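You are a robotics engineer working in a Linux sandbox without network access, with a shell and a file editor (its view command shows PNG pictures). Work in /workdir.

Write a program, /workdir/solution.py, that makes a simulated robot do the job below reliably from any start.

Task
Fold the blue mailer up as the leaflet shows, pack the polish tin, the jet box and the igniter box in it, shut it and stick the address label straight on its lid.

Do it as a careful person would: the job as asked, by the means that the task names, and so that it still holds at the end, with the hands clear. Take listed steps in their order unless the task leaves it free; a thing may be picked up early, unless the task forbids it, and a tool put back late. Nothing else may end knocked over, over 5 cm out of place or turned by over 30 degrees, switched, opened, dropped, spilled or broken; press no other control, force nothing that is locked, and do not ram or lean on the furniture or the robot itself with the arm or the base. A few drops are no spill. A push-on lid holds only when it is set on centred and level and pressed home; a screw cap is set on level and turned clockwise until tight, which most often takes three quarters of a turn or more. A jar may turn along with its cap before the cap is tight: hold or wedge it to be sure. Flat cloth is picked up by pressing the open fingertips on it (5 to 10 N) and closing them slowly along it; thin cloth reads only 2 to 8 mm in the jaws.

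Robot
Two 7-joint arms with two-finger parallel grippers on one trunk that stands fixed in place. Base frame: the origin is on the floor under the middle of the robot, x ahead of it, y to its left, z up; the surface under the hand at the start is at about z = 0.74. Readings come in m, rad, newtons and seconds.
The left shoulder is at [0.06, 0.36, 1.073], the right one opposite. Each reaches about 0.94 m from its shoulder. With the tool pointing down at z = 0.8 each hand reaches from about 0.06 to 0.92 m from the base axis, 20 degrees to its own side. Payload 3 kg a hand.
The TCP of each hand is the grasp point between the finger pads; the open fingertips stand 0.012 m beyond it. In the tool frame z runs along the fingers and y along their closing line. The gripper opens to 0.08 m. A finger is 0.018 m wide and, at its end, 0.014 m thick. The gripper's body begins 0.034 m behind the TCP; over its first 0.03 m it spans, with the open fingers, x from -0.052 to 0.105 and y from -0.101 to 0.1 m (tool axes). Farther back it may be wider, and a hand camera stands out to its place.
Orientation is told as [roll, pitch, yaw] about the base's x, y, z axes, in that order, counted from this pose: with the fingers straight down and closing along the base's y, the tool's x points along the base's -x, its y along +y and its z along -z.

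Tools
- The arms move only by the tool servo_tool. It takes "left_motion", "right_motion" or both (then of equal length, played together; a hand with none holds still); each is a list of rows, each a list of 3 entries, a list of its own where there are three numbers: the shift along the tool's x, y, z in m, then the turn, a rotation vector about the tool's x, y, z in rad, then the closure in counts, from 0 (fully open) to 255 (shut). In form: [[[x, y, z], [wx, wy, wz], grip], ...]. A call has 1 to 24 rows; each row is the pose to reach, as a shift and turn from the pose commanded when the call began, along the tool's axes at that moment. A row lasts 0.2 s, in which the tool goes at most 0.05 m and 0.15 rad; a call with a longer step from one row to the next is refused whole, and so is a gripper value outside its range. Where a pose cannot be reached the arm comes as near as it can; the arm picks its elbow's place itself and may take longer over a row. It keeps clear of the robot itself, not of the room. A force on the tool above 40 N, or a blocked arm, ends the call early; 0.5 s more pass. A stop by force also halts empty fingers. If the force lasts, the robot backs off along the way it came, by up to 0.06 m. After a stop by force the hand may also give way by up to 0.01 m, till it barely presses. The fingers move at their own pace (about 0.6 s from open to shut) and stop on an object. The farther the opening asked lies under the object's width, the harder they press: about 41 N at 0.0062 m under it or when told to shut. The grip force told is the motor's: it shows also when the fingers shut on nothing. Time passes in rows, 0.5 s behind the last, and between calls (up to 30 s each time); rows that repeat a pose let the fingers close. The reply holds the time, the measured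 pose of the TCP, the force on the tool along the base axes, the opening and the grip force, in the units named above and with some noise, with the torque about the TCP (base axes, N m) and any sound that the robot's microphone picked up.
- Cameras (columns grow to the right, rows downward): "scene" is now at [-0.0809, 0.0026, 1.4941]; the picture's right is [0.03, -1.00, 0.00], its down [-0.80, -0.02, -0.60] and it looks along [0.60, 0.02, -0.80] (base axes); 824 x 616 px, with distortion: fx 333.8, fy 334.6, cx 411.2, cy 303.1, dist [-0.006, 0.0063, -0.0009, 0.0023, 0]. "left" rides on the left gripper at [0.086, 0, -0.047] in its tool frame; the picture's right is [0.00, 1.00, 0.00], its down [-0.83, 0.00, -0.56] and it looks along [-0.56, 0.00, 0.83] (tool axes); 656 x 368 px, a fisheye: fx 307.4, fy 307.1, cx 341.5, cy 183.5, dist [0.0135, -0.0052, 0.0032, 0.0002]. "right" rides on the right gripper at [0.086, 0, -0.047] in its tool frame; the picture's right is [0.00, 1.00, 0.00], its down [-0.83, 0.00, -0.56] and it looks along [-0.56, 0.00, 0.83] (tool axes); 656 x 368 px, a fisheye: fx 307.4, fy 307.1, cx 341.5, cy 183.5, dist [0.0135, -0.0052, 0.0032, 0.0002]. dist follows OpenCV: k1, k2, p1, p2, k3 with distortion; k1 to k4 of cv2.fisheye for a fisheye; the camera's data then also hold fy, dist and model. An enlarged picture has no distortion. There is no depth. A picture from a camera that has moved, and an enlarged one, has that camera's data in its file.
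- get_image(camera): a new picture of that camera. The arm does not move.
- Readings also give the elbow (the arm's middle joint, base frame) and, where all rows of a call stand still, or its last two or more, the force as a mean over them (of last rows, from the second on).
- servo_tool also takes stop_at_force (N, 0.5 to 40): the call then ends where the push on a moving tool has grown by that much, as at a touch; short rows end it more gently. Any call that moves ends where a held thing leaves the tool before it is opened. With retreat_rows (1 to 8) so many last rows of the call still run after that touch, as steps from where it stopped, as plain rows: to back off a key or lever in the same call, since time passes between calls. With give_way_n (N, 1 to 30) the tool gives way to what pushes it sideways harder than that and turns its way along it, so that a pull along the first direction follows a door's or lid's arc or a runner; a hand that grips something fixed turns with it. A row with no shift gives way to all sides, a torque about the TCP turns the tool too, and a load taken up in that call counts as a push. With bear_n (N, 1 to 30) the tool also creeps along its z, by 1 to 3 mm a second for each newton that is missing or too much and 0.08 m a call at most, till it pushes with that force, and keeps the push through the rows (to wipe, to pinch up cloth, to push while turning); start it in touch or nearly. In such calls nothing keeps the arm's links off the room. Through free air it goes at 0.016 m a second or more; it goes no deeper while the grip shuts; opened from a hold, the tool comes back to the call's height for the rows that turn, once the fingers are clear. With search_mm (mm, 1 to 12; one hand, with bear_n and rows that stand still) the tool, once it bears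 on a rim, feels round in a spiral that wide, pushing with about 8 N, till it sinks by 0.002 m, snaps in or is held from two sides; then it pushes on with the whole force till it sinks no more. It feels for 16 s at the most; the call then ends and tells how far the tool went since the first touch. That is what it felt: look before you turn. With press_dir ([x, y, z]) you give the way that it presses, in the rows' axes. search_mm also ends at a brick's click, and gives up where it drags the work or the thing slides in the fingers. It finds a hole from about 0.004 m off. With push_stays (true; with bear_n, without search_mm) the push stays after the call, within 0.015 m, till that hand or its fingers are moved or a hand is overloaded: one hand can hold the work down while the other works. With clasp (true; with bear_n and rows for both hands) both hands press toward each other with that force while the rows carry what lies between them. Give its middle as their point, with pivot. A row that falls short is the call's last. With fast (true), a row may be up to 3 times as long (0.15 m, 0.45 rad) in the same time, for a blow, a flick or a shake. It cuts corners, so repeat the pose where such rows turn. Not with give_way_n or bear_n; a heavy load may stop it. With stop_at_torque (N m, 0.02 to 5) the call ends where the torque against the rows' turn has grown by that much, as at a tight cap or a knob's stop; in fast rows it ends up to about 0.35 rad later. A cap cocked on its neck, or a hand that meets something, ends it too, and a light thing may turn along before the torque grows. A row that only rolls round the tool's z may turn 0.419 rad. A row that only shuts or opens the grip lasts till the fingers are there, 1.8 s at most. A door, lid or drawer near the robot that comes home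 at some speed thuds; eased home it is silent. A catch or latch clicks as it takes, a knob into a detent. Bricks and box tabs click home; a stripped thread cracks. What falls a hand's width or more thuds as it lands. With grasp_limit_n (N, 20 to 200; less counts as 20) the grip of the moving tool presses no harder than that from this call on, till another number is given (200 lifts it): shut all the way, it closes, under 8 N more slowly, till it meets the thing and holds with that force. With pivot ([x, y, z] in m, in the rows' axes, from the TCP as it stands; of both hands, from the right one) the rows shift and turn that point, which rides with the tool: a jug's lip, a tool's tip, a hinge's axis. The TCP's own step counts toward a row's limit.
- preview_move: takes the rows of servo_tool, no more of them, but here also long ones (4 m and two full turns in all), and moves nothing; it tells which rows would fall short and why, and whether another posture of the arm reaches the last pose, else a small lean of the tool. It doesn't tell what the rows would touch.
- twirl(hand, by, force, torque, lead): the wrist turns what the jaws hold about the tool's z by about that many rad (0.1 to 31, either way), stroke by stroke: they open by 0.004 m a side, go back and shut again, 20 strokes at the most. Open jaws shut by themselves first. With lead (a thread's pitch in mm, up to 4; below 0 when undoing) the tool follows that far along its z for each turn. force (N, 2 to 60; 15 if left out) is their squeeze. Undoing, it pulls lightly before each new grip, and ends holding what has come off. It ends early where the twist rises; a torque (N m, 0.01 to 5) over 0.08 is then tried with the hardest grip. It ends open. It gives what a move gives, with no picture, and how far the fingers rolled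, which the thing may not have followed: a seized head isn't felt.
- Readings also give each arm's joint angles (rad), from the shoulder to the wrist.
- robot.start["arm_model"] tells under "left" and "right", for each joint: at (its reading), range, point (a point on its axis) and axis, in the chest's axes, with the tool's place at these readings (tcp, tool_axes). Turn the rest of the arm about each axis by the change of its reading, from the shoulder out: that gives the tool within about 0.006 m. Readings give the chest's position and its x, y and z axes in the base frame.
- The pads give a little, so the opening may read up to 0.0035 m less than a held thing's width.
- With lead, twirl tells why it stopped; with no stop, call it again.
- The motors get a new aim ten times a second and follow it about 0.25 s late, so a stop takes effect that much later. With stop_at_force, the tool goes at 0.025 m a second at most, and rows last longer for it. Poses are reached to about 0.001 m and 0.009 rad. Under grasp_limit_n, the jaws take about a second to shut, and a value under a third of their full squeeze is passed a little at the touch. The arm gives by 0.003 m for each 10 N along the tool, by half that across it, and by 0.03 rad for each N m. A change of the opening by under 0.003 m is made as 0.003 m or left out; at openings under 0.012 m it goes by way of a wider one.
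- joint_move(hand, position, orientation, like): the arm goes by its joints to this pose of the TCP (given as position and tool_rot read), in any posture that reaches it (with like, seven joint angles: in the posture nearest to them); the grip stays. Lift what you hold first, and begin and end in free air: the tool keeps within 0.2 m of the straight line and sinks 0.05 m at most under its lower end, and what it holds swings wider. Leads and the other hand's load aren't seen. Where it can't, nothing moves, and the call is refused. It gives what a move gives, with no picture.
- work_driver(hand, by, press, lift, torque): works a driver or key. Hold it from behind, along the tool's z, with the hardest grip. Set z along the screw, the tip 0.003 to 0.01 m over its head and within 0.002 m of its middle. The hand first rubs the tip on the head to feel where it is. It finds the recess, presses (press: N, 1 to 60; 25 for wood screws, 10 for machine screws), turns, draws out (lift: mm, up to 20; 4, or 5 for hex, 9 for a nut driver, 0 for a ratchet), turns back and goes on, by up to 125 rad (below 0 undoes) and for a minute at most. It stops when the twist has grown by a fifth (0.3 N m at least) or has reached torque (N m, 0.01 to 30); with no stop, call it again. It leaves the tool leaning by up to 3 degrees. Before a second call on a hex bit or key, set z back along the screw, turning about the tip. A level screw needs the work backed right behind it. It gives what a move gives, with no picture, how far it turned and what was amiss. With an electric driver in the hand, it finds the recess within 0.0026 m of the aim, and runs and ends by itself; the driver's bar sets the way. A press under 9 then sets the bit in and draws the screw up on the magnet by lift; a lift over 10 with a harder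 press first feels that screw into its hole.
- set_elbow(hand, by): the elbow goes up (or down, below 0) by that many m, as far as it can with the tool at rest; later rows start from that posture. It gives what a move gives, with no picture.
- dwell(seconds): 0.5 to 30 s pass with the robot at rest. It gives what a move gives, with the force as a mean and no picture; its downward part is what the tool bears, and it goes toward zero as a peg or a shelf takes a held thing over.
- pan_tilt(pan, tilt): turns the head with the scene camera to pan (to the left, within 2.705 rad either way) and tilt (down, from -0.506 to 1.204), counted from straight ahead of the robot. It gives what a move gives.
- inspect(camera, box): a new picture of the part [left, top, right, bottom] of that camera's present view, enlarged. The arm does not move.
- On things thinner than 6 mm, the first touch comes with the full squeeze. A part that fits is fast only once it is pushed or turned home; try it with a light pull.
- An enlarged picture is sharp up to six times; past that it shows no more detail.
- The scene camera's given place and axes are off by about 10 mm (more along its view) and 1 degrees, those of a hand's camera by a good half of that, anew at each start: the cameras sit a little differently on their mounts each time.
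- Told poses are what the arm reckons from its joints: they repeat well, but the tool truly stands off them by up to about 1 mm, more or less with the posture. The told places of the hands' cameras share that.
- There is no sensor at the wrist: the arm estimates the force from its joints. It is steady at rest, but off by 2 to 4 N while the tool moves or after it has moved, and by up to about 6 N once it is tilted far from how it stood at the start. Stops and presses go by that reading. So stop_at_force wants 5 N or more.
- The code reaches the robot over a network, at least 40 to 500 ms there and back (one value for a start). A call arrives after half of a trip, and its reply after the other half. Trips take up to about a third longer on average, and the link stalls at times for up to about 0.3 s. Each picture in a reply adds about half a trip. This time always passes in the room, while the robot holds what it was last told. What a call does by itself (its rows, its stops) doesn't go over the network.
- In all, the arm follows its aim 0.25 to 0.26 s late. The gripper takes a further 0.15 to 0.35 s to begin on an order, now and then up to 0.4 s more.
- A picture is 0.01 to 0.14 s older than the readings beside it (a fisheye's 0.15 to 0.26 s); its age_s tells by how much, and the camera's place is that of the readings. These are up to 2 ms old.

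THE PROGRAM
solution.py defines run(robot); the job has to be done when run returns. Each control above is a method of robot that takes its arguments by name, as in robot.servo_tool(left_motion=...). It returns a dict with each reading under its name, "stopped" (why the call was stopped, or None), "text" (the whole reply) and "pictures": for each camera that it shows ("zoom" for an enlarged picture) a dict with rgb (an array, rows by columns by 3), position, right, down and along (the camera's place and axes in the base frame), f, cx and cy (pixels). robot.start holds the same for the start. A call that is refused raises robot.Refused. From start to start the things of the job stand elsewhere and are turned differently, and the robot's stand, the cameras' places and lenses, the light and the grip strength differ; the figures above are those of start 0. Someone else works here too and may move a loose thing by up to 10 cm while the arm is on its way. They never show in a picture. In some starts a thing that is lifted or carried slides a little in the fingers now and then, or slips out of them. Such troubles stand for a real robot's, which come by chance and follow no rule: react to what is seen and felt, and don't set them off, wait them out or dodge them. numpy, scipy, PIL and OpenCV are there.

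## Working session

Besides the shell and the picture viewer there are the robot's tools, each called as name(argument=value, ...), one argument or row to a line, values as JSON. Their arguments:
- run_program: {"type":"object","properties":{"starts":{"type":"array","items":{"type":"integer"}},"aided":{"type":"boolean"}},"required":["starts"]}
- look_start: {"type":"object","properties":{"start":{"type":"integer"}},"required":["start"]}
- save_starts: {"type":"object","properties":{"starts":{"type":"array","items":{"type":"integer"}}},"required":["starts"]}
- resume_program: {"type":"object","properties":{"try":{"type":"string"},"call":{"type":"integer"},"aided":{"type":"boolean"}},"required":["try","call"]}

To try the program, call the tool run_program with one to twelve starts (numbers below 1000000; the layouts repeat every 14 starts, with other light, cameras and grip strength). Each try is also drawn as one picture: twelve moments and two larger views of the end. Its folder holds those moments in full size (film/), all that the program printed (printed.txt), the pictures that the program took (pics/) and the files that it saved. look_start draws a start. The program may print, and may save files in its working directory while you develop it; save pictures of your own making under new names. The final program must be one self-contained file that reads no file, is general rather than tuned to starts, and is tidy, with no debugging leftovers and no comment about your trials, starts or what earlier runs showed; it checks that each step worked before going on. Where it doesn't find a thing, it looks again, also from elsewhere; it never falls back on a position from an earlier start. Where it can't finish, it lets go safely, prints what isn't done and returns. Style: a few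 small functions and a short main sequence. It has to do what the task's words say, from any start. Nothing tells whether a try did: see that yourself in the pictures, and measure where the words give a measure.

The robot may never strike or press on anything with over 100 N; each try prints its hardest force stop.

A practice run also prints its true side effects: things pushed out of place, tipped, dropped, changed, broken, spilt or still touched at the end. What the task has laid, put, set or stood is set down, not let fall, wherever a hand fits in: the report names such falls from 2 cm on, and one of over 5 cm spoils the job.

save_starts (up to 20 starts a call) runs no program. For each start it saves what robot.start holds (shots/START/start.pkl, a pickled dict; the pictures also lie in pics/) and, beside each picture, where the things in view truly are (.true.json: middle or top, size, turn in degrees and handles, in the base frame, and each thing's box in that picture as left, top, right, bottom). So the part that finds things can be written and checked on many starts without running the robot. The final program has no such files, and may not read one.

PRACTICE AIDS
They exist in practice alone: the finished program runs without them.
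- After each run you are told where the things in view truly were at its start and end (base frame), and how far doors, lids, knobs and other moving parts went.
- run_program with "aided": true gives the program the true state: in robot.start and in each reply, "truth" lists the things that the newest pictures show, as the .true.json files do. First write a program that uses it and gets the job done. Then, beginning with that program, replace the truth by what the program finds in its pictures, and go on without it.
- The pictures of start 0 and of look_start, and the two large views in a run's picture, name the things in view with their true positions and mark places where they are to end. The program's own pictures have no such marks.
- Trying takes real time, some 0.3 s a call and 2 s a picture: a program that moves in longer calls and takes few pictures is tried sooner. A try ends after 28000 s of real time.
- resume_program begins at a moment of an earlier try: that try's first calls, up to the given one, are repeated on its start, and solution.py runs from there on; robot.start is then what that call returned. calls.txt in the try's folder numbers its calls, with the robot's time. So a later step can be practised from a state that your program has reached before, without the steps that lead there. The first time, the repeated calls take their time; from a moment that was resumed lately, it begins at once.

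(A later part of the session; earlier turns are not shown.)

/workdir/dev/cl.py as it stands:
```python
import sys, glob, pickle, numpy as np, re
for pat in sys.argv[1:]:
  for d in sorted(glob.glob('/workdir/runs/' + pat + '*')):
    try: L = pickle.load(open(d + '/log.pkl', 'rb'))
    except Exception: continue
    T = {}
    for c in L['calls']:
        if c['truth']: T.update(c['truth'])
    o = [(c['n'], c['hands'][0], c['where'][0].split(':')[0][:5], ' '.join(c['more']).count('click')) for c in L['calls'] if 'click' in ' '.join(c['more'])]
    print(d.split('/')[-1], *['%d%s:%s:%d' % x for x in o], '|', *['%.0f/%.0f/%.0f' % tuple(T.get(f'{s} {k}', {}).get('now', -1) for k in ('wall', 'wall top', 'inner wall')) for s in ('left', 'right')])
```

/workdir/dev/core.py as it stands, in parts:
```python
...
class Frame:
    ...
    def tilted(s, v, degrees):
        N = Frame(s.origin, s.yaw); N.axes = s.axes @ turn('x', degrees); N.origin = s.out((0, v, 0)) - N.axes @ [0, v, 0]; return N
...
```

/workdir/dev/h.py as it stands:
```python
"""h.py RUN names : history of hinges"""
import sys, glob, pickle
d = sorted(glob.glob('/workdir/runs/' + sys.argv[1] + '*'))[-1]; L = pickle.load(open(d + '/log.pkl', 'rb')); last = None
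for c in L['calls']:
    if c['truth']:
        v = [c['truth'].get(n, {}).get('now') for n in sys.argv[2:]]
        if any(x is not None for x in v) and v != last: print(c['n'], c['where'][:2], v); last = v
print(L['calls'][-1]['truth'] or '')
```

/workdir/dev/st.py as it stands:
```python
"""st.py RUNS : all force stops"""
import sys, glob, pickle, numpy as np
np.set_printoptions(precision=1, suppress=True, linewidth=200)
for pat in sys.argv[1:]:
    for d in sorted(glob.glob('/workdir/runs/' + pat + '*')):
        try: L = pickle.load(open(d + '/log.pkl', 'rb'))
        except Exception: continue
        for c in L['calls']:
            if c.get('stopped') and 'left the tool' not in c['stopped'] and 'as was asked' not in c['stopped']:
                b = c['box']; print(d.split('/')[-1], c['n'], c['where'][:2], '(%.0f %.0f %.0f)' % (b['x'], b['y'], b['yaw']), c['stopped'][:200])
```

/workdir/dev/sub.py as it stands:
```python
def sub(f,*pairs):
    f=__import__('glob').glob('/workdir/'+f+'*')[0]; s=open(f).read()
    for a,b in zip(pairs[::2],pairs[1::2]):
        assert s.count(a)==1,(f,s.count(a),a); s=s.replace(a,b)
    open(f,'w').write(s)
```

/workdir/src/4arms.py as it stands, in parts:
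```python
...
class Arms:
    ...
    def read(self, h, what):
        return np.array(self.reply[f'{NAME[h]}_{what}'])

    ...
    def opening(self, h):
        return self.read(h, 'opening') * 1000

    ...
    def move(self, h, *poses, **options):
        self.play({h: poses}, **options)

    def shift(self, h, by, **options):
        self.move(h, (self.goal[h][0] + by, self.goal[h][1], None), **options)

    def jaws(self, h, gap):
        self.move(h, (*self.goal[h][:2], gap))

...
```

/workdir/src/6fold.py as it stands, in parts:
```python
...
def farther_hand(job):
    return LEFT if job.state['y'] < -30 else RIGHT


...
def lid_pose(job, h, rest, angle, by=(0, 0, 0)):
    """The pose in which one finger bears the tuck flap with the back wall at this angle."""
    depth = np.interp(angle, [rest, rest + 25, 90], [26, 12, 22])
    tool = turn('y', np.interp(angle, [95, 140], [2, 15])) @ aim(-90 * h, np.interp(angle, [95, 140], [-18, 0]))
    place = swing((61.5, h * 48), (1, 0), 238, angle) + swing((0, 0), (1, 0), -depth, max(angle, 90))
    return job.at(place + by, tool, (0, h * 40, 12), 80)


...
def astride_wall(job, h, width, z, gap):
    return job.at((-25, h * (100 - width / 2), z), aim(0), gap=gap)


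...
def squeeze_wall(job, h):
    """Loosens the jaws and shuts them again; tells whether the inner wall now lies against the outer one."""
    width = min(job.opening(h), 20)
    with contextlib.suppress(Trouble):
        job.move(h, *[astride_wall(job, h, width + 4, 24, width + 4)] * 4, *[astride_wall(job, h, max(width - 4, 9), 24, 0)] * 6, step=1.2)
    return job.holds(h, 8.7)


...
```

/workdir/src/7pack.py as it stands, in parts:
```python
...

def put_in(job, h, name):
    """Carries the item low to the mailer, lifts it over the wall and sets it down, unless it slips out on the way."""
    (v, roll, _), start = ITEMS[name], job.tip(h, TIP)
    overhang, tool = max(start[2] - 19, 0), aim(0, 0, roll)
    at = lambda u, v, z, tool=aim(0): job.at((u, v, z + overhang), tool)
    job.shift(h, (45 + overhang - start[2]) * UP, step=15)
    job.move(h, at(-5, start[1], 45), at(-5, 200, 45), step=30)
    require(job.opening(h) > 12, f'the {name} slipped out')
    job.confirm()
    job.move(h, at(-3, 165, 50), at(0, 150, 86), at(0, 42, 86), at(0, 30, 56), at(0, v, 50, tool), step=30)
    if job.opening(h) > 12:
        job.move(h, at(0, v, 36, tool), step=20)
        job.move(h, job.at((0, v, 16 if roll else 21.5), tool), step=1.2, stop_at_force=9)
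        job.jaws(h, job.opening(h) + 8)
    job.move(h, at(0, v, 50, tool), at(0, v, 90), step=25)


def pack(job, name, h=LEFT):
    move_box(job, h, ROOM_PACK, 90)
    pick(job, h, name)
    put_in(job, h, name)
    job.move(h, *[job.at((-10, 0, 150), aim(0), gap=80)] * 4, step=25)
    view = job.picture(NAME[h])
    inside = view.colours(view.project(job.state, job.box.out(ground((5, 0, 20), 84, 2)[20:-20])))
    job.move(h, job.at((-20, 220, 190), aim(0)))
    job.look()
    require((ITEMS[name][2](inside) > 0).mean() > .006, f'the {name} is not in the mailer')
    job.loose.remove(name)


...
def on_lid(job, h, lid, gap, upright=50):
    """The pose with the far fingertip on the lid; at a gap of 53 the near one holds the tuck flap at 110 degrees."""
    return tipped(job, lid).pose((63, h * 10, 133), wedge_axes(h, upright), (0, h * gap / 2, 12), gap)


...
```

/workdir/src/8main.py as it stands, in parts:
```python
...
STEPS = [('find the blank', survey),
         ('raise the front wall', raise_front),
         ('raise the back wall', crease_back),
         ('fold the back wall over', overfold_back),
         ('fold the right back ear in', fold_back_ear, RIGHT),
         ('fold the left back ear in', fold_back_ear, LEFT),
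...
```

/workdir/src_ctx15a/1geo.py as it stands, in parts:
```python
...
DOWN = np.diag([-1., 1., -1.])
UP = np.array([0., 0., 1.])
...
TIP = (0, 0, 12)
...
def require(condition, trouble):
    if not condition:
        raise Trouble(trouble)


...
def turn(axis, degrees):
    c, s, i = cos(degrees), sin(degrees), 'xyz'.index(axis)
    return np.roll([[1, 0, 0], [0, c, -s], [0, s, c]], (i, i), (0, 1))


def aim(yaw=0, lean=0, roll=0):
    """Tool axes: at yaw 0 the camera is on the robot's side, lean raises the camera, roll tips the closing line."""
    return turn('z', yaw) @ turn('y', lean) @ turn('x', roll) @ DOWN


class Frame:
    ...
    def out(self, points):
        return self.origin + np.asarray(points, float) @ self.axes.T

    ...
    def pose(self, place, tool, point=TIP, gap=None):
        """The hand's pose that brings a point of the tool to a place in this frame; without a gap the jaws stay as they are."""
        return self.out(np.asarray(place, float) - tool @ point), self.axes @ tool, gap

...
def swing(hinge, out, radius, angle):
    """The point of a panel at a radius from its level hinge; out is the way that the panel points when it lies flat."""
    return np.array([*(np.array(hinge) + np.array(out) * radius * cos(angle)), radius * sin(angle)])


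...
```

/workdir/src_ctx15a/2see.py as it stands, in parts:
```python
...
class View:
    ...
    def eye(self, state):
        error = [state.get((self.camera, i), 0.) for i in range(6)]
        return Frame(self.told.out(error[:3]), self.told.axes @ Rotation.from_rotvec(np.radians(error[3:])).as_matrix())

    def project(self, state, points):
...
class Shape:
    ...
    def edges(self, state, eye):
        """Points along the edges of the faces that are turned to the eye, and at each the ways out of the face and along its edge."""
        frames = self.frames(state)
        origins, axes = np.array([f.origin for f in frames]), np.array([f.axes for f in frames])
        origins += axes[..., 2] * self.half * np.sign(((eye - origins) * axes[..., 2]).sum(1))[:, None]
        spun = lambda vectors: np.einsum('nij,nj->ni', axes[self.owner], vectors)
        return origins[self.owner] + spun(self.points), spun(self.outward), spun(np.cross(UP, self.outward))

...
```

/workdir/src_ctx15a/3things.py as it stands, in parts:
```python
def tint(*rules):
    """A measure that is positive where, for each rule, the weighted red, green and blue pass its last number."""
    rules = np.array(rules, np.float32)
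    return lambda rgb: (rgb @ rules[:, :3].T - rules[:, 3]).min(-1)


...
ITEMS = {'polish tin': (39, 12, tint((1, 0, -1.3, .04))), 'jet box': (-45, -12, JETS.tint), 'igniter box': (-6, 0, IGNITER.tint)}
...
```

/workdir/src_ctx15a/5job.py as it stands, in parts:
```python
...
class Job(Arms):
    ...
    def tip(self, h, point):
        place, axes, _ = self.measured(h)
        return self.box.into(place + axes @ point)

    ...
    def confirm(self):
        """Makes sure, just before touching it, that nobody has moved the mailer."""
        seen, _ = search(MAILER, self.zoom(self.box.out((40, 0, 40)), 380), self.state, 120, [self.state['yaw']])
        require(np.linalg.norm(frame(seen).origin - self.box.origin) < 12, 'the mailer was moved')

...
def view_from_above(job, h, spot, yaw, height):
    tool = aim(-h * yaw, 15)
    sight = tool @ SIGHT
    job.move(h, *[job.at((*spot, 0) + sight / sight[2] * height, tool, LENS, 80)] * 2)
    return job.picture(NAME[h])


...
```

```bash
cd /workdir && cat > dev/x1.py <<'E'
def only(job):
    h = farther_hand(job); tool, tip = aim(-90 * h), (0, h * 14, 12); rng = np.random.default_rng(0); out = {}
    job.move(h, job.at((-133, h * 30, 120), tool, tip, 0), job.at((-131, h * 30, 10), tool, tip))
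    for i in range(120):
        step = (.6, .3, 1.)[i % 3]; u, v, z = -133 + rng.uniform(-2, 2), h * 30 + rng.uniform(-8, 8), rng.uniform(-.5, .5)
        at = lambda w: job.at((u, v, w + z), tool, tip, 0)
        try:
            job.move(h, at(10), at(10), at(4), at(2))
            job.move(h, at(-2.5), step=step); out.setdefault(step, []).append(0)
        except Trouble: out.setdefault(step, []).append(1)
    print({k: (sum(v), len(v)) for k, v in out.items()})
    job.shift(h, 100 * UP)
STEPS[1] = ('l', only)
E
./build upto=1 extra=dev/x1.py
```

```text
(no output)
```

run_program(
  starts=[64],
  aided=true,
)

```text
start 64: the program ran to its end; ended at 487 s after 260 calls; force stops 3, the hardest at 40 N; side effects: none; picture: runs/134_start64/film.png
truly, at the start (base frame, m): blue mailer middle [0.366, -0.165, 0.741], turned -91.0 degrees; polish tin middle [0.499, 0.216, 0.757], turned -106.0 degrees; blue mailer inside top [0.37, -0.165, 0.743], turned -91.0 degrees; jet box middle [0.342, 0.302, 0.757], turned -25.0 degrees; igniter box middle [0.422, 0.239, 0.757], turned -110.0 degrees; address label middle [0.431, -0.508, 0.815], turned -104.0 degrees; blue mailer right lid wing middle [0.55, -0.278, 0.741], turned to 0.0 degrees (shut 90.0, open 0.0); blue mailer right back ear middle [0.456, -0.289, 0.741], turned to 0.0 degrees (shut 90.0, open 0.0); label feeder middle [0.465, -0.517, 0.777], turned -104.0 degrees; blue mailer tuck flap middle [0.638, -0.169, 0.741], turned to -0.0 degrees (shut 90.0, open 0.0); blue mailer lid middle [0.55, -0.168, 0.741], turned to -0.0 degrees (shut 90.0, open 0.0); blue mailer back wall middle [0.459, -0.166, 0.741], turned to -0.0 degrees (shut 90.0, open 0.0); mailer leaflet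 middle [0.867, -0.156, 0.873], turned -93.0 degrees; blue mailer right wall top middle [0.364, -0.33, 0.741], turned to 0.0 degrees (shut 90.0, open 0.0); blue mailer right inner wall middle [0.363, -0.364, 0.741], turned to 0.0 degrees (shut 90.0, open 0.0); blue mailer right outer wall middle [0.364, -0.295, 0.741], turned to 0.0 degrees (shut 90.0, open 0.0)
truly, at the end (base frame, m): blue mailer middle [0.366, -0.165, 0.741], turned -91.0 degrees; polish tin middle [0.499, 0.216, 0.757], turned -106.0 degrees; blue mailer inside top [0.37, -0.165, 0.743], turned -91.0 degrees; jet box middle [0.342, 0.302, 0.757], turned -25.0 degrees; igniter box middle [0.422, 0.239, 0.757], turned -110.0 degrees; address label middle [0.431, -0.508, 0.815], turned -104.0 degrees; blue mailer front wall middle [0.273, -0.163, 0.741], turned to 0.0 degrees (shut 90.0, open 0.0); blue mailer left front ear middle [0.276, -0.041, 0.741], turned to -0.0 degrees (shut 90.0, open 0.0); blue mailer right front ear middle [0.272, -0.286, 0.741], turned to -0.0 degrees (shut 90.0, open 0.0); blue mailer left outer wall middle [0.368, -0.035, 0.741], turned to 0.0 degrees (shut 90.0, open 0.0); blue mailer left wall top middle [0.368, 0.0, 0.741], turned to 0.0 degrees (shut 90.0, open 0.0); blue mailer right outer wall middle [0.364, -0.295, 0.741], turned to 0.0 degrees (shut 90.0, open 0.0); blue mailer left inner wall middle [0.369, 0.034, 0.741], turned to 0.0 degrees (shut 90.0, open 0.0); blue mailer back wall middle [0.459, -0.166, 0.741], turned to -0.0 degrees (shut 90.0, open 0.0); blue mailer right wall top middle [0.364, -0.33, 0.741], turned to 0.0 degrees (shut 90.0, open 0.0); blue mailer left back ear middle [0.459, -0.044, 0.741], turned to 0.0 degrees (shut 90.0,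 open 0.0)
truly, parts that move: blue mailer right lid wing turns from 90 (shut) to 0 (open) degrees: 0 at the start, 0 to 0 on the way, 0 at the end; blue mailer right back ear turns from 90 (shut) to 0 (open) degrees: 0 at the start, 0 to 0 on the way, 0 at the end; blue mailer tuck flap turns from 90 (shut) to 0 (open) degrees: -0 at the start, -0 to -0 on the way, -0 at the end; blue mailer lid turns from 90 (shut) to 0 (open) degrees: -0 at the start, -0 to -0 on the way, -0 at the end; blue mailer back wall turns from 90 (shut) to 0 (open) degrees: -0 at the start, -0 to -0 on the way, -0 at the end; blue mailer right wall top turns from 90 (shut) to 0 (open) degrees: 0 at the start, 0 to 0 on the way, 0 at the end; blue mailer right inner wall turns from 90 (shut) to 0 (open) degrees: 0 at the start, 0 to 0 on the way, 0 at the end; blue mailer right outer wall turns from 90 (shut) to 0 (open) degrees: 0 at the start, 0 to 0 on the way, 0 at the end

 #0@0 (365 -165 -1)  #1@18  STOP 83 ['only:1268'] row 11 (left hand): the force on t
  STOP 119 ['only:1268'] row 11 (left hand): the force on t
  STOP 153 ['only:1268'] row 6 (left hand): the force on th
{0.6: (1, 40), 0.3: (2, 40), 1.0: (0, 40)}
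The mailer is folded, packed, shut and labelled.
```

```bash
cd /workdir && cat > dev/e.py <<'E'
exec(open('dev/sub.py').read())
s = open('src/7pack.py').read(); a = s.index('def put_in'); b = s.index('def pack(')
s = s[:a] + '''def put_in(job, h, name):
    """Carries the item low to the mailer, lifts it over the wall and sets it down, unless it slips out on the way."""
    (v, roll, _), start = ITEMS[name], job.tip(h, TIP)
    overhang, rolled = max(start[2] - 19, 0), aim(0, 0, roll)
    at = lambda *place, tool=DOWN: job.at(place + overhang * UP, tool)
    job.shift(h, (45 + overhang - start[2]) * UP, step=15)
    job.move(h, at(-5, start[1], 45), at(-5, 200, 45), step=30)
    require(job.opening(h) > 12, f'the {name} slipped out')
    job.confirm()
    job.move(h, at(-3, 165, 50), at(0, 150, 86), at(0, 42, 86), at(0, 30, 56), at(0, v, 50, tool=rolled), step=30)
    if job.opening(h) > 12:
        job.move(h, at(0, v, 36, tool=rolled), step=20)
        job.move(h, job.at((0, v, 16 if roll else 21.5), rolled), step=1.2, stop_at_force=9)
        job.jaws(h, job.opening(h) + 8)
    job.move(h, at(0, v, 50, tool=rolled), at(0, v, 90), step=25)


''' + s[b:]
open('src/7pack.py', 'w').write(s)
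E
python3 dev/e.py; awk 'length > 135 {print FILENAME": "FNR": "length": "$0}' src/*; python3 -m pyflakes <(cat src/*) 2>&1 | head; grep -n "job.grip(\|job.holds(" src/*
```

```text
src/2see.py: 115: 137:             return np.concatenate([((view.project(state, shape.edges(state, view.eye(state).origin)[0][index]) - border) * across).sum(1)
src/3things.py: 49: 138: TIN = Shape(sheet_panels(disc(24, 15)), lambda rgb: rgb[..., 2] - .85 * rgb[..., :2].min(-1), 40, core=tint((-1, 0, 1, 0), (0, -1, 1, 0)))
src/4arms.py: 37: 141:         return [[((p - start) @ axes / 1000).tolist(), Rotation.from_matrix(axes.T @ tool).as_rotvec().tolist(), 255 - 255 * float(gap) / 80]
src/5job.py: 99: 137:         views += [view_from_above(job, h, (70, h * v), yaw, height) for v, yaw, height in ((190, 15, 340), (0, 15, 280), (50, 135, 340))]
src/5job.py: 127: 146:     best = min((minimize(cost, start, method='Nelder-Mead', options={'initial_simplex': start + steps}) for start in starts), key=lambda r: r.fun)
src/6fold.py: 116: 143:     job.move(h, job.at((100, h * 130, 270), aim(-90 * h)), *[lid_pose(job, h, rest, rest, by) for by in ((22, 0, 60), (22, 0, 0), (6, 0, -4))])
src/6fold.py: 125: 145:     job.move(RIGHT, *[lid_pose(job, RIGHT, rest, a) for a in range(132, 60, -8)], *[lid_pose(job, RIGHT, rest, 64, (22, 0, z)) for z in (0, 50)])
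src/6fold.py: 226: 136:         return tilted(lean).pose(place + turn('x', -h * lean) @ by, aim(0, 0, -h * np.interp(a, [0, 90], [30, 15])), (0, -h * 14, 0), 0)
src/6fold.py: 246: 137:         card = swing((-25, h * (98.3 if a <= 180 else 91.5)), (0, h), np.interp(a, [90, 180, 181, 270], [54, 48, 41, 38]), a) + 64.6 * UP
src/6fold.py: 257: 139:         job.move(h, *[astride_wall(job, h, width + 4, 24, width + 4)] * 4, *[astride_wall(job, h, max(width - 4, 9), 24, 0)] * 6, step=1.2)
src/7pack.py: 161: 140:     job.move(h, *[on_lid(job, h, 68, 53 + k * 3.25, 50 + k * 2.2) for k in range(1, 9)], *[on_lid(job, h, a, 79, a) for a in range(69, 90)])
python3.13: No module named pyflakes
src/6fold.py:71:    job.grip(h, 3, 'front wall')
src/6fold.py:192:    job.grip(h, 3, 'tuck flap')
src/6fold.py:258:    return job.holds(h, 8.7)
src/7pack.py:109:    require(job.holds(h, 5.5), f'the {NAME[h]} wing is not folded flat')
```

```bash
cd /workdir && cat > dev/e.py <<'E'
exec(open('dev/sub.py').read())
sub('src/7', "tool=DOWN:", "tool=aim(0):",
    """for k in range(1, 9)], *[on_lid(job, h, a, 79, a) for a in range(69, 90)])""",
    """for k in range(1, 9)],
             *[on_lid(job, h, a, 79, a) for a in range(69, 90)])""")
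sub('src/2', """            return np.concatenate([((view.project(state, shape.edges(state, view.eye(state).origin)[0][index]) - border) * across).sum(1)
                                   for view, (index, across, border, _) in zip(views, found)])""",
"""            edges = [view.project(state, shape.edges(state, view.eye(state).origin)[0]) for view in views]
            return np.concatenate([((edge[index] - border) * across).sum(1) for edge, (index, across, border, _) in zip(edges, found)])""")
sub('src/3', """.min(-1), 40, core=tint(""", """.min(-1), 40,
            core=tint(""")
sub('src/4', """.as_rotvec().tolist(), 255 - 255 * float(gap) / 80]
                for p, tool, gap in poses]""", """.as_rotvec().tolist(),
                 255 - 255 * float(gap) / 80] for p, tool, gap in poses]""")
sub('src/5', """        views += [view_from_above(job, h, (70, h * v), yaw, height) for v, yaw, height in ((190, 15, 340), (0, 15, 280), (50, 135, 340))]
""", """        for v, yaw, height in ((190, 15, 340), (0, 15, 280), (50, 135, 340)):
            views.append(view_from_above(job, h, (70, h * v), yaw, height))
""", """    best = min((minimize(cost, start, method='Nelder-Mead', options={'initial_simplex': start + steps}) for start in starts), key=lambda r: r.fun)
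    return dict(zip(('x', 'y', 'yaw'), best.x))""", """    results = [minimize(cost, start, method='Nelder-Mead', options={'initial_simplex': start + steps}) for start in starts]
    return dict(zip(('x', 'y', 'yaw'), min(results, key=lambda result: result.fun).x))""")
sub('src/6', """aim(-90 * h)), *[lid_pose(job, h, rest, rest, by) for""", """aim(-90 * h)),
             *[lid_pose(job, h, rest, rest, by) for""",
"""range(132, 60, -8)], *[lid_pose""", """range(132, 60, -8)],
             *[lid_pose""",
"""        return tilted(lean).pose(place + turn('x', -h * lean) @ by, aim(0, 0, -h * np.interp(a, [0, 90], [30, 15])), (0, -h * 14, 0), 0)""",
"""        tool = aim(0, 0, -h * np.interp(a, [0, 90], [30, 15]))
        return tilted(lean).pose(place + turn('x', -h * lean) @ by, tool, (0, -h * 14, 0), 0)""",
"""        card = swing((-25, h * (98.3 if a <= 180 else 91.5)), (0, h), np.interp(a, [90, 180, 181, 270], [54, 48, 41, 38]), a) + 64.6 * UP
""", """        hinge = (-25, h * (98.3 if a <= 180 else 91.5))
        card = swing(hinge, (0, h), np.interp(a, [90, 180, 181, 270], [54, 48, 41, 38]), a) + 64.6 * UP
""",
"""    with contextlib.suppress(Trouble):
        job.move(h, *[astride_wall(job, h, width + 4, 24, width + 4)] * 4, *[astride_wall(job, h, max(width - 4, 9), 24, 0)] * 6, step=1.2)
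""", """    loose, tight = astride_wall(job, h, width + 4, 24, width + 4), astride_wall(job, h, max(width - 4, 9), 24, 0)
    with contextlib.suppress(Trouble):
        job.move(h, *[loose] * 4, *[tight] * 6, step=1.2)
""")
E
python3 dev/e.py; awk 'length > 135 {print FILENAME": "FNR": "length": "$0}' src/*; cat > dev/un.py <<'E'
import ast, glob, collections
s = ''.join(open(f).read() for f in sorted(glob.glob('/workdir/src/*.py'))); t = ast.parse(s)
use = collections.Counter([n.id for n in ast.walk(t) if isinstance(n, ast.Name) and isinstance(n.ctx, ast.Load)] + [n.attr for n in ast.walk(t) if isinstance(n, ast.Attribute) and isinstance(n.ctx, ast.Load)])
for n in ast.walk(t):
    if isinstance(n, (ast.FunctionDef, ast.ClassDef)):
        if not use[n.name]: print('unused', n.name)
        if isinstance(n, ast.FunctionDef):
            loc = collections.Counter(m.id for m in ast.walk(n) if isinstance(m, ast.Name) and isinstance(m.ctx, ast.Load))
            for a in [a.arg for a in n.args.args] + [m.id for m in ast.walk(n) if isinstance(m, ast.Name) and isinstance(m.ctx, ast.Store)]:
                if not loc[a] and a not in ('_', 'self'): print('unused in', n.name, a)
    if isinstance(n, ast.Name) and isinstance(n.ctx, ast.Store) and not use[n.id] and n.id != '_': print('unused name', n.id)
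    if isinstance(n, ast.Attribute) and isinstance(n.ctx, ast.Store) and not use[n.attr]: print('unused attr', n.attr)
    if isinstance(n, (ast.Import, ast.ImportFrom)):
        for a in n.names:
            if not use[a.asname or a.name]: print('unused import', a.name)
E
python3 dev/un.py; ./build tries
```

```text
unused run
```

run_program(
  starts=[65,66,67,68,70,71,72,73,74,75,76,77],
  aided=true,
)

```text
start 65: the program ran to its end; ended at 734 s after 370 calls; force stops 0; side effects: none; picture: runs/135_start65/film.png
truly, at the start (base frame, m): blue mailer middle [0.528, 0.004, 0.741], turned -93.0 degrees; polish tin middle [0.679, 0.362, 0.757], turned -76.0 degrees; blue mailer inside top [0.532, 0.003, 0.743], turned -93.0 degrees; jet box middle [0.482, 0.276, 0.755], turned -127.0 degrees; igniter box middle [0.602, 0.343, 0.757], turned -80.0 degrees; address label middle [0.58, -0.412, 0.815], turned -75.0 degrees; blue mailer right back ear middle [0.613, -0.123, 0.741], turned to 0.0 degrees (shut 90.0, open 0.0); blue mailer right lid wing middle [0.707, -0.116, 0.741], turned to 0.0 degrees (shut 90.0, open 0.0); blue mailer right wall top middle [0.519, -0.161, 0.741], turned to 0.0 degrees (shut 90.0, open 0.0); blue mailer right outer wall middle [0.521, -0.126, 0.741], turned to 0.0 degrees (shut 90.0, open 0.0); blue mailer right inner wall middle [0.517, -0.195, 0.741], turned to 0.0 degrees (shut 90.0, open 0.0); spares board middle [0.609, 0.345, 0.744], turned -76.0 degrees; blue mailer left inner wall middle [0.538, 0.202, 0.741], turned to 0.0 degrees (shut 90.0, open 0.0); blue mailer back wall middle [0.621, -0.001, 0.741], turned to -0.0 degrees (shut 90.0, open 0.0); blue mailer left wall top middle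 [0.536, 0.168, 0.741], turned to 0.0 degrees (shut 90.0, open 0.0); blue mailer lid middle [0.712, -0.006, 0.741], turned to -0.0 degrees (shut 90.0, open 0.0)
truly, at the end (base frame, m): blue mailer middle [0.501, -0.004, 0.741], turned -88.0 degrees; polish tin middle [0.497, 0.038, 0.751], turned -45.0 degrees; blue mailer inside top [0.505, -0.004, 0.743], turned -88.0 degrees; jet box middle [0.499, -0.051, 0.751], turned 0.0 degrees; igniter box middle [0.498, -0.01, 0.751], turned 1.0 degrees; address label middle [0.502, -0.023, 0.804], turned -89.0 degrees; label feeder middle [0.614, -0.403, 0.777], turned -75.0 degrees; spares board middle [0.609, 0.345, 0.744], turned -76.0 degrees; blue mailer right wall top middle [0.504, -0.099, 0.805], turned to 89.3 degrees (shut 90.0, open 0.0); blue mailer left wall top middle [0.498, 0.091, 0.805], turned to 87.8 degrees (shut 90.0, open 0.0); blue mailer right front ear middle [0.469, -0.1, 0.772], turned to 89.5 degrees (shut 90.0, open 0.0); blue mailer right outer wall middle [0.504, -0.102, 0.773], turned to 89.6 degrees (shut 90.0, open 0.0); blue mailer right inner wall middle [0.504, -0.095, 0.774], turned to 90.0 degrees (shut 90.0, open 0.0); blue mailer left outer wall middle [0.497, 0.095, 0.773], turned to 89.6 degrees (shut 90.0, open 0.0); blue mailer left front ear middle [0.463, 0.09, 0.772], turned to 89.5 degrees (shut 90.0, open 0.0); blue mailer right lid wing middle [0.504, -0.085, 0.779], turned to 103.1 degrees (shut 90.0, open 0.0)
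truly, parts that move: blue mailer right back ear turns from 90 (shut) to 0 (open) degrees: 0 at the start, 0 to 171.6 on the way, 89.6 at the end; blue mailer right lid wing turns from 90 (shut) to 0 (open) degrees: 0 at the start, 0 to 172 on the way, 103.1 at the end; blue mailer right wall top turns from 90 (shut) to 0 (open) degrees: 0 at the start, -0.9 to 98.2 on the way, 89.3 at the end; blue mailer right outer wall turns from 90 (shut) to 0 (open) degrees: 0 at the start, 0 to 90 on the way, 89.6 at the end; blue mailer right inner wall turns from 90 (shut) to 0 (open) degrees: 0 at the start, 0 to 105.7 on the way, 90 at the end; blue mailer left inner wall turns from 90 (shut) to 0 (open) degrees: 0 at the start, 0 to 110.3 on the way, 91.5 at the end; blue mailer back wall turns from 90 (shut) to 0 (open) degrees: -0 at the start, -0 to 91.2 on the way, 90.7 at the end; blue mailer left wall top turns from 90 (shut) to 0 (open) degrees: 0 at the start, -0.4 to 97.9 on the way, 87.8 at the end

 #0@0 (528 3 -3)  #1@18   FW32; #2@37 (493 -5 3)  FW51 BW26; #3@64   BW62; #4@78   BW44 RBE93; #5@94   BW44 LBE91;
 #6@109   LFE-14 RFE-13 FW86; #7@123   FW86 LFE92; #8@138   FW86 RFE91; #9@152   BW89; #10@182   BW90; #11@206  ;
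 #12@231  ; #13@255  ; #14@278 #15@279  ; #16@296  ; #17@323 label [  63. -411.   76.] 12.6 err [-0.3 -0.4  1.7] -0.4  ; label [ -1. -19.  67.] -0.8 err [-0.8 -0.5  3.7] 0.1The mailer is folded, packed, shut and labelled.

start 66: the program ran to its end; ended at 844 s after 413 calls; force stops 0; side effects: none; picture: runs/135_start66/film.png
truly, at the start (base frame, m): blue mailer middle [0.418, 0.077, 0.741], turned -91.0 degrees; polish tin middle [0.56, 0.431, 0.757], turned -85.0 degrees; blue mailer inside top [0.422, 0.077, 0.743], turned -91.0 degrees; jet box middle [0.376, 0.385, 0.757], turned -150.0 degrees; igniter box middle [0.48, 0.424, 0.757], turned -89.0 degrees; address label middle [0.504, -0.324, 0.815], turned -58.0 degrees; blue mailer back wall middle [0.511, 0.076, 0.741], turned to -0.0 degrees (shut 90.0, open 0.0); blue mailer right back ear middle [0.508, -0.046, 0.741], turned to 0.0 degrees (shut 90.0, open 0.0); blue mailer right lid wing middle [0.602, -0.035, 0.741], turned to 0.0 degrees (shut 90.0, open 0.0); blue mailer lid middle [0.602, 0.075, 0.741], turned to -0.0 degrees (shut 90.0, open 0.0); blue mailer right outer wall middle [0.416, -0.053, 0.741], turned to 0.0 degrees (shut 90.0, open 0.0); blue mailer right wall top middle [0.416, -0.088, 0.741], turned to 0.0 degrees (shut 90.0, open 0.0); blue mailer tuck flap middle [0.69, 0.074, 0.741], turned to -0.0 degrees (shut 90.0, open 0.0); blue mailer left lid wing middle [0.604, 0.186, 0.741], turned to 0.0 degrees (shut 90.0, open 0.0); blue mailer left back ear middle [0.51, 0.198, 0.741], turned to 0.0 degrees (shut 90.0, open 0.0); spares board middle [0.488, 0.425, 0.744], turned -85.0 degrees
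truly, at the end (base frame, m): blue mailer middle [0.497, 0.037, 0.741], turned -87.0 degrees; polish tin middle [0.494, 0.079, 0.751], turned -52.0 degrees; blue mailer inside top [0.501, 0.037, 0.743], turned -87.0 degrees; jet box middle [0.496, -0.01, 0.751], turned -176.0 degrees; igniter box middle [0.494, 0.031, 0.751], turned 2.0 degrees; address label middle [0.5, 0.017, 0.804], turned -86.0 degrees; label feeder middle [0.534, -0.305, 0.777], turned -58.0 degrees; spares board middle [0.488, 0.425, 0.744], turned -85.0 degrees; blue mailer left wall top middle [0.492, 0.132, 0.805], turned to 89.0 degrees (shut 90.0, open 0.0); blue mailer left outer wall middle [0.492, 0.135, 0.773], turned to 89.6 degrees (shut 90.0, open 0.0); blue mailer left front ear middle [0.458, 0.13, 0.772], turned to 89.5 degrees (shut 90.0, open 0.0); blue mailer left inner wall middle [0.493, 0.128, 0.774], turned to 90.4 degrees (shut 90.0, open 0.0); blue mailer left lid wing middle [0.494, 0.122, 0.779], turned to 95.9 degrees (shut 90.0, open 0.0); blue mailer right wall top middle [0.502, -0.058, 0.805], turned to 88.6 degrees (shut 90.0, open 0.0); blue mailer right front ear middle [0.468, -0.06, 0.772], turned to 89.5 degrees (shut 90.0, open 0.0); blue mailer right outer wall middle [0.503, -0.061, 0.773], turned to 89.6 degrees (shut 90.0, open 0.0)
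truly, parts that move: blue mailer back wall turns from 90 (shut) to 0 (open) degrees: -0 at the start, -0 to 91.2 on the way, 90.7 at the end; blue mailer right back ear turns from 90 (shut) to 0 (open) degrees: 0 at the start, 0 to 171.3 on the way, 89.6 at the end; blue mailer right lid wing turns from 90 (shut) to 0 (open) degrees: 0 at the start, 0 to 172 on the way, 103.1 at the end; blue mailer lid turns from 90 (shut) to 0 (open) degrees: -0 at the start, -0.2 to 91.5 on the way, 91.5 at the end; blue mailer right outer wall turns from 90 (shut) to 0 (open) degrees: 0 at the start, 0 to 90.4 on the way, 89.6 at the end; blue mailer right wall top turns from 90 (shut) to 0 (open) degrees: 0 at the start, -0.9 to 99.3 on the way, 88.6 at the end; blue mailer tuck flap turns from 90 (shut) to 0 (open) degrees: -0 at the start, -2.8 to 112.1 on the way, 88.1 at the end; blue mailer left lid wing turns from 90 (shut) to 0 (open) degrees: 0 at the start, 0 to 172 on the way, 95.9 at the end

 #0@0 (419 77 -0)  #1@18   FW33; #2@37 (494 72 3)  FW51 BW27; #3@63  lid=0/4 BW62; #4@78   BW45 RBE91; #5@93   BW46 LBE92;
 #6@108   LFE-18 RFE-18 FW87; force 31 at 116 overfold_front:741
 #7@122   FW87 LFE92; #8@138   FW86 RFE91; #9@153  ERR 2.3 -0.6 z-0.2 y-0.4  BW89; #10@185 (476 10 -6) ;   BW91; #11@224 (492 0 2) ;  ;
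 #12@261  ; #13@285  ; #14@308 (498 37 3) ; #15@321  ; #16@338  ; #17@366 label [ -13. -360.   76.] 29.2 err [0.7 1.  1.2] 0.2  ERR 2.5 0.0 z-0.2 y0.0 ; label [ -0. -20.  68.] 0.6 err [0.4 0.3 3.4] -0.4The mailer is folded, packed, shut and labelled.

start 67: the program ran to its end; ended at 740 s after 385 calls; force stops 0; side effects: none; picture: runs/135_start67/film.png
truly, at the start (base frame, m): blue mailer middle [0.519, -0.057, 0.741], turned -82.0 degrees; polish tin middle [0.514, 0.246, 0.757], turned -136.0 degrees; blue mailer inside top [0.523, -0.056, 0.743], turned -82.0 degrees; jet box middle [0.467, 0.332, 0.757], turned 118.0 degrees; igniter box middle [0.587, 0.278, 0.757], turned -93.0 degrees; address label middle [0.62, -0.429, 0.815], turned -119.0 degrees; spares board middle [0.595, 0.278, 0.744], turned -89.0 degrees; blue mailer right back ear middle [0.627, -0.165, 0.741], turned to 0.0 degrees (shut 90.0, open 0.0); blue mailer right outer wall middle [0.537, -0.185, 0.741], turned to 0.0 degrees (shut 90.0, open 0.0); blue mailer right wall top middle [0.542, -0.22, 0.741], turned to 0.0 degrees (shut 90.0, open 0.0); blue mailer right inner wall middle [0.547, -0.254, 0.741], turned to 0.0 degrees (shut 90.0, open 0.0); blue mailer right lid wing middle [0.718, -0.139, 0.741], turned to 0.0 degrees (shut 90.0, open 0.0); blue mailer back wall middle [0.611, -0.043, 0.741], turned to -0.0 degrees (shut 90.0, open 0.0); blue mailer left inner wall middle [0.49, 0.14, 0.741], turned to 0.0 degrees (shut 90.0, open 0.0); blue mailer left back ear middle [0.592, 0.078, 0.741], turned to 0.0 degrees (shut 90.0, open 0.0); blue mailer right front ear middle [0.446, -0.191, 0.741], turned to -0.0 degrees (shut 90.0, open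 0.0)
truly, at the end (base frame, m): blue mailer middle [0.497, 0.002, 0.741], turned -88.0 degrees; polish tin middle [0.494, 0.044, 0.751], turned -105.0 degrees; blue mailer inside top [0.501, 0.002, 0.743], turned -88.0 degrees; jet box middle [0.498, -0.043, 0.751], turned -177.0 degrees; igniter box middle [0.495, -0.005, 0.751], turned 2.0 degrees; address label middle [0.501, -0.016, 0.804], turned -89.0 degrees; label feeder middle [0.651, -0.446, 0.777], turned -119.0 degrees; spares board middle [0.596, 0.278, 0.744], turned -89.0 degrees; blue mailer left wall top middle [0.494, 0.097, 0.805], turned to 89.2 degrees (shut 90.0, open 0.0); blue mailer right wall top middle [0.499, -0.093, 0.805], turned to 89.2 degrees (shut 90.0, open 0.0); blue mailer left outer wall middle [0.494, 0.1, 0.773], turned to 89.6 degrees (shut 90.0, open 0.0); blue mailer left front ear middle [0.46, 0.096, 0.772], turned to 89.5 degrees (shut 90.0, open 0.0); blue mailer right front ear middle [0.465, -0.094, 0.772], turned to 89.5 degrees (shut 90.0, open 0.0); blue mailer right outer wall middle [0.5, -0.097, 0.773], turned to 89.6 degrees (shut 90.0, open 0.0); blue mailer left inner wall middle [0.494, 0.093, 0.774], turned to 90.2 degrees (shut 90.0, open 0.0); blue mailer left lid wing middle [0.495, 0.087, 0.779], turned to 95.4 degrees (shut 90.0, open 0.0)
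truly, parts that move: blue mailer right back ear turns from 90 (shut) to 0 (open) degrees: 0 at the start, 0 to 171.7 on the way, 89.6 at the end; blue mailer right outer wall turns from 90 (shut) to 0 (open) degrees: 0 at the start, -0.1 to 90.4 on the way, 89.6 at the end; blue mailer right wall top turns from 90 (shut) to 0 (open) degrees: 0 at the start, -0.9 to 98.8 on the way, 89.2 at the end; blue mailer right inner wall turns from 90 (shut) to 0 (open) degrees: 0 at the start, 0 to 109.8 on the way, 90.2 at the end; blue mailer right lid wing turns from 90 (shut) to 0 (open) degrees: 0 at the start, 0 to 172 on the way, 103.2 at the end; blue mailer back wall turns from 90 (shut) to 0 (open) degrees: -0 at the start, -0 to 91.2 on the way, 90.7 at the end; blue mailer left inner wall turns from 90 (shut) to 0 (open) degrees: 0 at the start, 0 to 108.5 on the way, 90.2 at the end; blue mailer left back ear turns from 90 (shut) to 0 (open) degrees: 0 at the start, 0 to 170.9 on the way, 89.5 at the end

 #0@0 (519 -57 8)  #1@18   FW32; #2@37 (495 -35 1)  FW50 BW26; #3@64   BW62; #4@78   BW43 RBE90; #5@94   BW44 LBE90;
 #6@109   LFE-13 RFE-13 FW86; #7@123   FW85 LFE90; #8@138   FW85 RFE91; #9@152   BW90; #10@182 (492 1 2) ;   BW90; #11@221  ;
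 #12@246  ; #13@270  ; #14@293 #15@294  ; #16@311  ; #17@338 label [ 109. -434.   77.] -30.4 err [-1.1  0.2  2.1] 0.0  ; label [  1. -19.  68.] -0.4 err [-1.6 -0.6  3.7] 0.0The mailer is folded, packed, shut and labelled.

start 68: the program ran to its end; ended at 854 s after 412 calls; force stops 0; side effects: none; picture: runs/135_start68/film.png
truly, at the start (base frame, m): blue mailer middle [0.426, 0.08, 0.741], turned -90.0 degrees; polish tin middle [0.575, 0.406, 0.757], turned -86.0 degrees; blue mailer inside top [0.43, 0.08, 0.743], turned -90.0 degrees; jet box middle [0.391, 0.349, 0.757], turned 112.0 degrees; igniter box middle [0.495, 0.401, 0.757], turned -90.0 degrees; address label middle [0.494, -0.261, 0.815], turned -113.0 degrees; spares board middle [0.503, 0.401, 0.744], turned -86.0 degrees; blue mailer right outer wall middle [0.426, -0.05, 0.741], turned to 0.0 degrees (shut 90.0, open 0.0); blue mailer left inner wall middle [0.425, 0.279, 0.741], turned to 0.0 degrees (shut 90.0, open 0.0); blue mailer right wall top middle [0.426, -0.085, 0.741], turned to 0.0 degrees (shut 90.0, open 0.0); blue mailer right front ear middle [0.335, -0.043, 0.741], turned to -0.0 degrees (shut 90.0, open 0.0); blue mailer right inner wall middle [0.426, -0.119, 0.741], turned to 0.0 degrees (shut 90.0, open 0.0); blue mailer left wall top middle [0.425, 0.245, 0.741], turned to 0.0 degrees (shut 90.0, open 0.0); blue mailer right back ear middle [0.518, -0.042, 0.741], turned to 0.0 degrees (shut 90.0, open 0.0); blue mailer left outer wall middle [0.426, 0.21, 0.741], turned to 0.0 degrees (shut 90.0, open 0.0); blue mailer front wall middle [0.333, 0.08, 0.741], turned to 0.0 degrees (shut 90.0, open 0.0)
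truly, at the end (base frame, m): blue mailer middle [0.501, 0.044, 0.741], turned -86.0 degrees; polish tin middle [0.498, 0.086, 0.751], turned -53.0 degrees; blue mailer inside top [0.505, 0.045, 0.743], turned -86.0 degrees; jet box middle [0.502, -0.002, 0.751], turned -177.0 degrees; igniter box middle [0.501, 0.037, 0.751], turned 4.0 degrees; address label middle [0.504, 0.025, 0.804], turned -85.0 degrees; label feeder middle [0.527, -0.275, 0.777], turned -113.0 degrees; spares board middle [0.503, 0.401, 0.744], turned -86.0 degrees; blue mailer left wall top middle [0.495, 0.139, 0.805], turned to 88.5 degrees (shut 90.0, open 0.0); blue mailer left outer wall middle [0.494, 0.143, 0.773], turned to 89.6 degrees (shut 90.0, open 0.0); blue mailer left front ear middle [0.46, 0.137, 0.772], turned to 89.5 degrees (shut 90.0, open 0.0); blue mailer left inner wall middle [0.495, 0.136, 0.774], turned to 90.9 degrees (shut 90.0, open 0.0); blue mailer left lid wing middle [0.496, 0.129, 0.779], turned to 95.1 degrees (shut 90.0, open 0.0); blue mailer right wall top middle [0.507, -0.051, 0.805], turned to 88.3 degrees (shut 90.0, open 0.0); blue mailer lid middle [0.502, 0.044, 0.802], turned to 91.5 degrees (shut 90.0, open 0.0); blue mailer right front ear middle [0.473, -0.053, 0.772], turned to 89.5 degrees (shut 90.0, open 0.0)
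truly, parts that move: blue mailer right outer wall turns from 90 (shut) to 0 (open) degrees: 0 at the start, -0.1 to 90.4 on the way, 89.6 at the end; blue mailer left inner wall turns from 90 (shut) to 0 (open) degrees: 0 at the start, 0 to 109.7 on the way, 90.9 at the end; blue mailer right wall top turns from 90 (shut) to 0 (open) degrees: 0 at the start, -0.9 to 98 on the way, 88.3 at the end; blue mailer right front ear turns from 90 (shut) to 0 (open) degrees: -0 at the start, -40.8 to 170.3 on the way, 89.5 at the end; blue mailer right inner wall turns from 90 (shut) to 0 (open) degrees: 0 at the start, 0 to 110.6 on the way, 91.1 at the end; blue mailer left wall top turns from 90 (shut) to 0 (open) degrees: 0 at the start, -0.4 to 92.3 on the way, 88.5 at the end; blue mailer right back ear turns from 90 (shut) to 0 (open) degrees: 0 at the start, 0 to 172 on the way, 89.6 at the end; blue mailer left outer wall turns from 90 (shut) to 0 (open) degrees: 0 at the start, -0.1 to 90.4 on the way, 89.6 at the end

 #0@0 (426 80 0)  #1@19   FW32; #2@38 (476 74 -9)  FW51 BW27; #3@64   BW63; #4@78   BW45 RBE92; #5@93   BW45 LBE93;
 #6@108   LFE-17 RFE-17 FW87; #7@122   FW87 LFE92; #8@138   FW83 RFE90; #9@154   BW90; #10@185 (472 50 -8) ; (479 51 -8)  BW91; #11@224 (492 -1 2) ;  ;
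 #12@261  ; #13@285  ; #14@308 (499 43 4) ; #15@321  ; #16@338  ; #17@365 label [ -29. -304.   76.] -26.8 err [0.1 0.5 1. ] 0.0  ; label [  0. -20.  67.] 0.7 err [-0.4  0.2  3. ] -0.6The mailer is folded, packed, shut and labelled.

start 70: the program ran to its end; ended at 753 s after 397 calls; force stops 0; side effects: none; picture: runs/135_start70/film.png
truly, at the start (base frame, m): blue mailer middle [0.424, 0.027, 0.741], turned -85.0 degrees; polish tin middle [0.383, 0.353, 0.757], turned -48.0 degrees; blue mailer inside top [0.428, 0.027, 0.743], turned -85.0 degrees; jet box middle [0.42, 0.428, 0.757], turned 4.0 degrees; igniter box middle [0.484, 0.386, 0.757], turned -91.0 degrees; address label middle [0.516, -0.351, 0.815], turned -70.0 degrees; spares board middle [0.492, 0.386, 0.744], turned -87.0 degrees; blue mailer right outer wall middle [0.435, -0.103, 0.741], turned to 0.0 degrees (shut 90.0, open 0.0); blue mailer right front ear middle [0.343, -0.103, 0.741], turned to -0.0 degrees (shut 90.0, open 0.0); blue mailer right wall top middle [0.438, -0.138, 0.741], turned to 0.0 degrees (shut 90.0, open 0.0); blue mailer front wall middle [0.332, 0.019, 0.741], turned to 0.0 degrees (shut 90.0, open 0.0); blue mailer right inner wall middle [0.44, -0.172, 0.741], turned to 0.0 degrees (shut 90.0, open 0.0); blue mailer right back ear middle [0.526, -0.088, 0.741], turned to 0.0 degrees (shut 90.0, open 0.0); blue mailer left inner wall middle [0.408, 0.225, 0.741], turned to 0.0 degrees (shut 90.0, open 0.0); blue mailer back wall middle [0.517, 0.034, 0.741], turned to -0.0 degrees (shut 90.0, open 0.0); blue mailer left wall top middle [0.411, 0.191, 0.741], turned to 0.0 degrees (shut 90.0, open 0.0)
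truly, at the end (base frame, m): blue mailer middle [0.492, 0.0, 0.741], turned -88.0 degrees; polish tin middle [0.491, 0.045, 0.751], turned -16.0 degrees; blue mailer inside top [0.496, 0.001, 0.743], turned -88.0 degrees; jet box middle [0.493, -0.048, 0.751], turned 2.0 degrees; igniter box middle [0.494, -0.004, 0.751], turned 2.0 degrees; address label middle [0.495, -0.021, 0.804], turned -87.0 degrees; label feeder middle [0.549, -0.339, 0.777], turned -70.0 degrees; spares board middle [0.492, 0.386, 0.744], turned -87.0 degrees; blue mailer left wall top middle [0.488, 0.096, 0.805], turned to 89.6 degrees (shut 90.0, open 0.0); blue mailer right wall top middle [0.496, -0.095, 0.805], turned to 90.1 degrees (shut 90.0, open 0.0); blue mailer left outer wall middle [0.488, 0.099, 0.773], turned to 89.6 degrees (shut 90.0, open 0.0); blue mailer right front ear middle [0.462, -0.096, 0.772], turned to 89.5 degrees (shut 90.0, open 0.0); blue mailer right outer wall middle [0.496, -0.098, 0.773], turned to 89.6 degrees (shut 90.0, open 0.0); blue mailer left front ear middle [0.454, 0.094, 0.772], turned to 89.5 degrees (shut 90.0, open 0.0); blue mailer left inner wall middle [0.488, 0.092, 0.774], turned to 89.8 degrees (shut 90.0, open 0.0); blue mailer left lid wing middle [0.489, 0.085, 0.779], turned to 95.1 degrees (shut 90.0, open 0.0)
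truly, parts that move: blue mailer right outer wall turns from 90 (shut) to 0 (open) degrees: 0 at the start, 0 to 90.4 on the way, 89.6 at the end; blue mailer right front ear turns from 90 (shut) to 0 (open) degrees: -0 at the start, -37.6 to 169.5 on the way, 89.5 at the end; blue mailer right wall top turns from 90 (shut) to 0 (open) degrees: 0 at the start, -0.8 to 99 on the way, 90.1 at the end; blue mailer front wall turns from 90 (shut) to 0 (open) degrees: 0 at the start, 0 to 151.2 on the way, 89.4 at the end; blue mailer right inner wall turns from 90 (shut) to 0 (open) degrees: 0 at the start, 0 to 100.2 on the way, 89.2 at the end; blue mailer right back ear turns from 90 (shut) to 0 (open) degrees: 0 at the start, -0.4 to 172 on the way, 89.6 at the end; blue mailer left inner wall turns from 90 (shut) to 0 (open) degrees: 0 at the start, 0 to 109 on the way, 89.8 at the end; blue mailer back wall turns from 90 (shut) to 0 (open) degrees: -0 at the start, -0 to 91.2 on the way, 90.7 at the end

 #0@0 (425 27 5)  #1@19   FW33; #2@38 (495 22 3)  FW51 BW26; #3@64   BW62; #4@78   BW43 RBE94; #5@93   BW44 LBE91;
 #6@108   LFE-16 RFE-16 FW87; #7@122   FW86 LFE92; #8@138   FW85 RFE91; #9@153   BW90; #10@183 (481 5 -4) ;   BW90; #11@221 (493 0 2) ;  STOP 250 ['put_in:956', 'pack:964'] row 17 (left hand): the force on t
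  ;
 #12@258  ; #13@282  ; #14@305 #15@306  ; #16@323  ; #17@350 label [   9. -352.   76.] 17.5 err [0.7 0.2 0.3] -0.2  ; label [  0. -20.  67.] 0.1 err [-0.5  1.5  2.7] -0.7The mailer is folded, packed, shut and labelled.

start 71: the program ran to its end; ended at 819 s after 394 calls; force stops 0; side effects: none; picture: runs/135_start71/film.png
truly, at the start (base frame, m): blue mailer middle [0.515, -0.117, 0.741], turned -92.0 degrees; polish tin middle [0.501, 0.329, 0.757], turned -176.0 degrees; blue mailer inside top [0.519, -0.117, 0.743], turned -92.0 degrees; jet box middle [0.485, 0.219, 0.757], turned 97.0 degrees; igniter box middle [0.568, 0.267, 0.757], turned -100.0 degrees; address label middle [0.614, -0.428, 0.815], turned -126.0 degrees; spares board middle [0.576, 0.266, 0.744], turned -96.0 degrees; blue mailer right outer wall middle [0.511, -0.247, 0.741], turned to 0.0 degrees (shut 90.0, open 0.0); blue mailer back wall middle [0.608, -0.12, 0.741], turned to -0.0 degrees (shut 90.0, open 0.0); blue mailer front wall middle [0.422, -0.114, 0.741], turned to 0.0 degrees (shut 90.0, open 0.0); blue mailer right back ear middle [0.603, -0.242, 0.741], turned to 0.0 degrees (shut 90.0, open 0.0); blue mailer right wall top middle [0.51, -0.282, 0.741], turned to 0.0 degrees (shut 90.0, open 0.0); blue mailer right front ear middle [0.42, -0.236, 0.741], turned to -0.0 degrees (shut 90.0, open 0.0); blue mailer left inner wall middle [0.521, 0.082, 0.741], turned to 0.0 degrees (shut 90.0, open 0.0); blue mailer right inner wall middle [0.509, -0.316, 0.741], turned to 0.0 degrees (shut 90.0, open 0.0); blue mailer left outer wall middle [0.519, 0.013, 0.741], turned to 0.0 degrees (shut 90.0, open 0.0)
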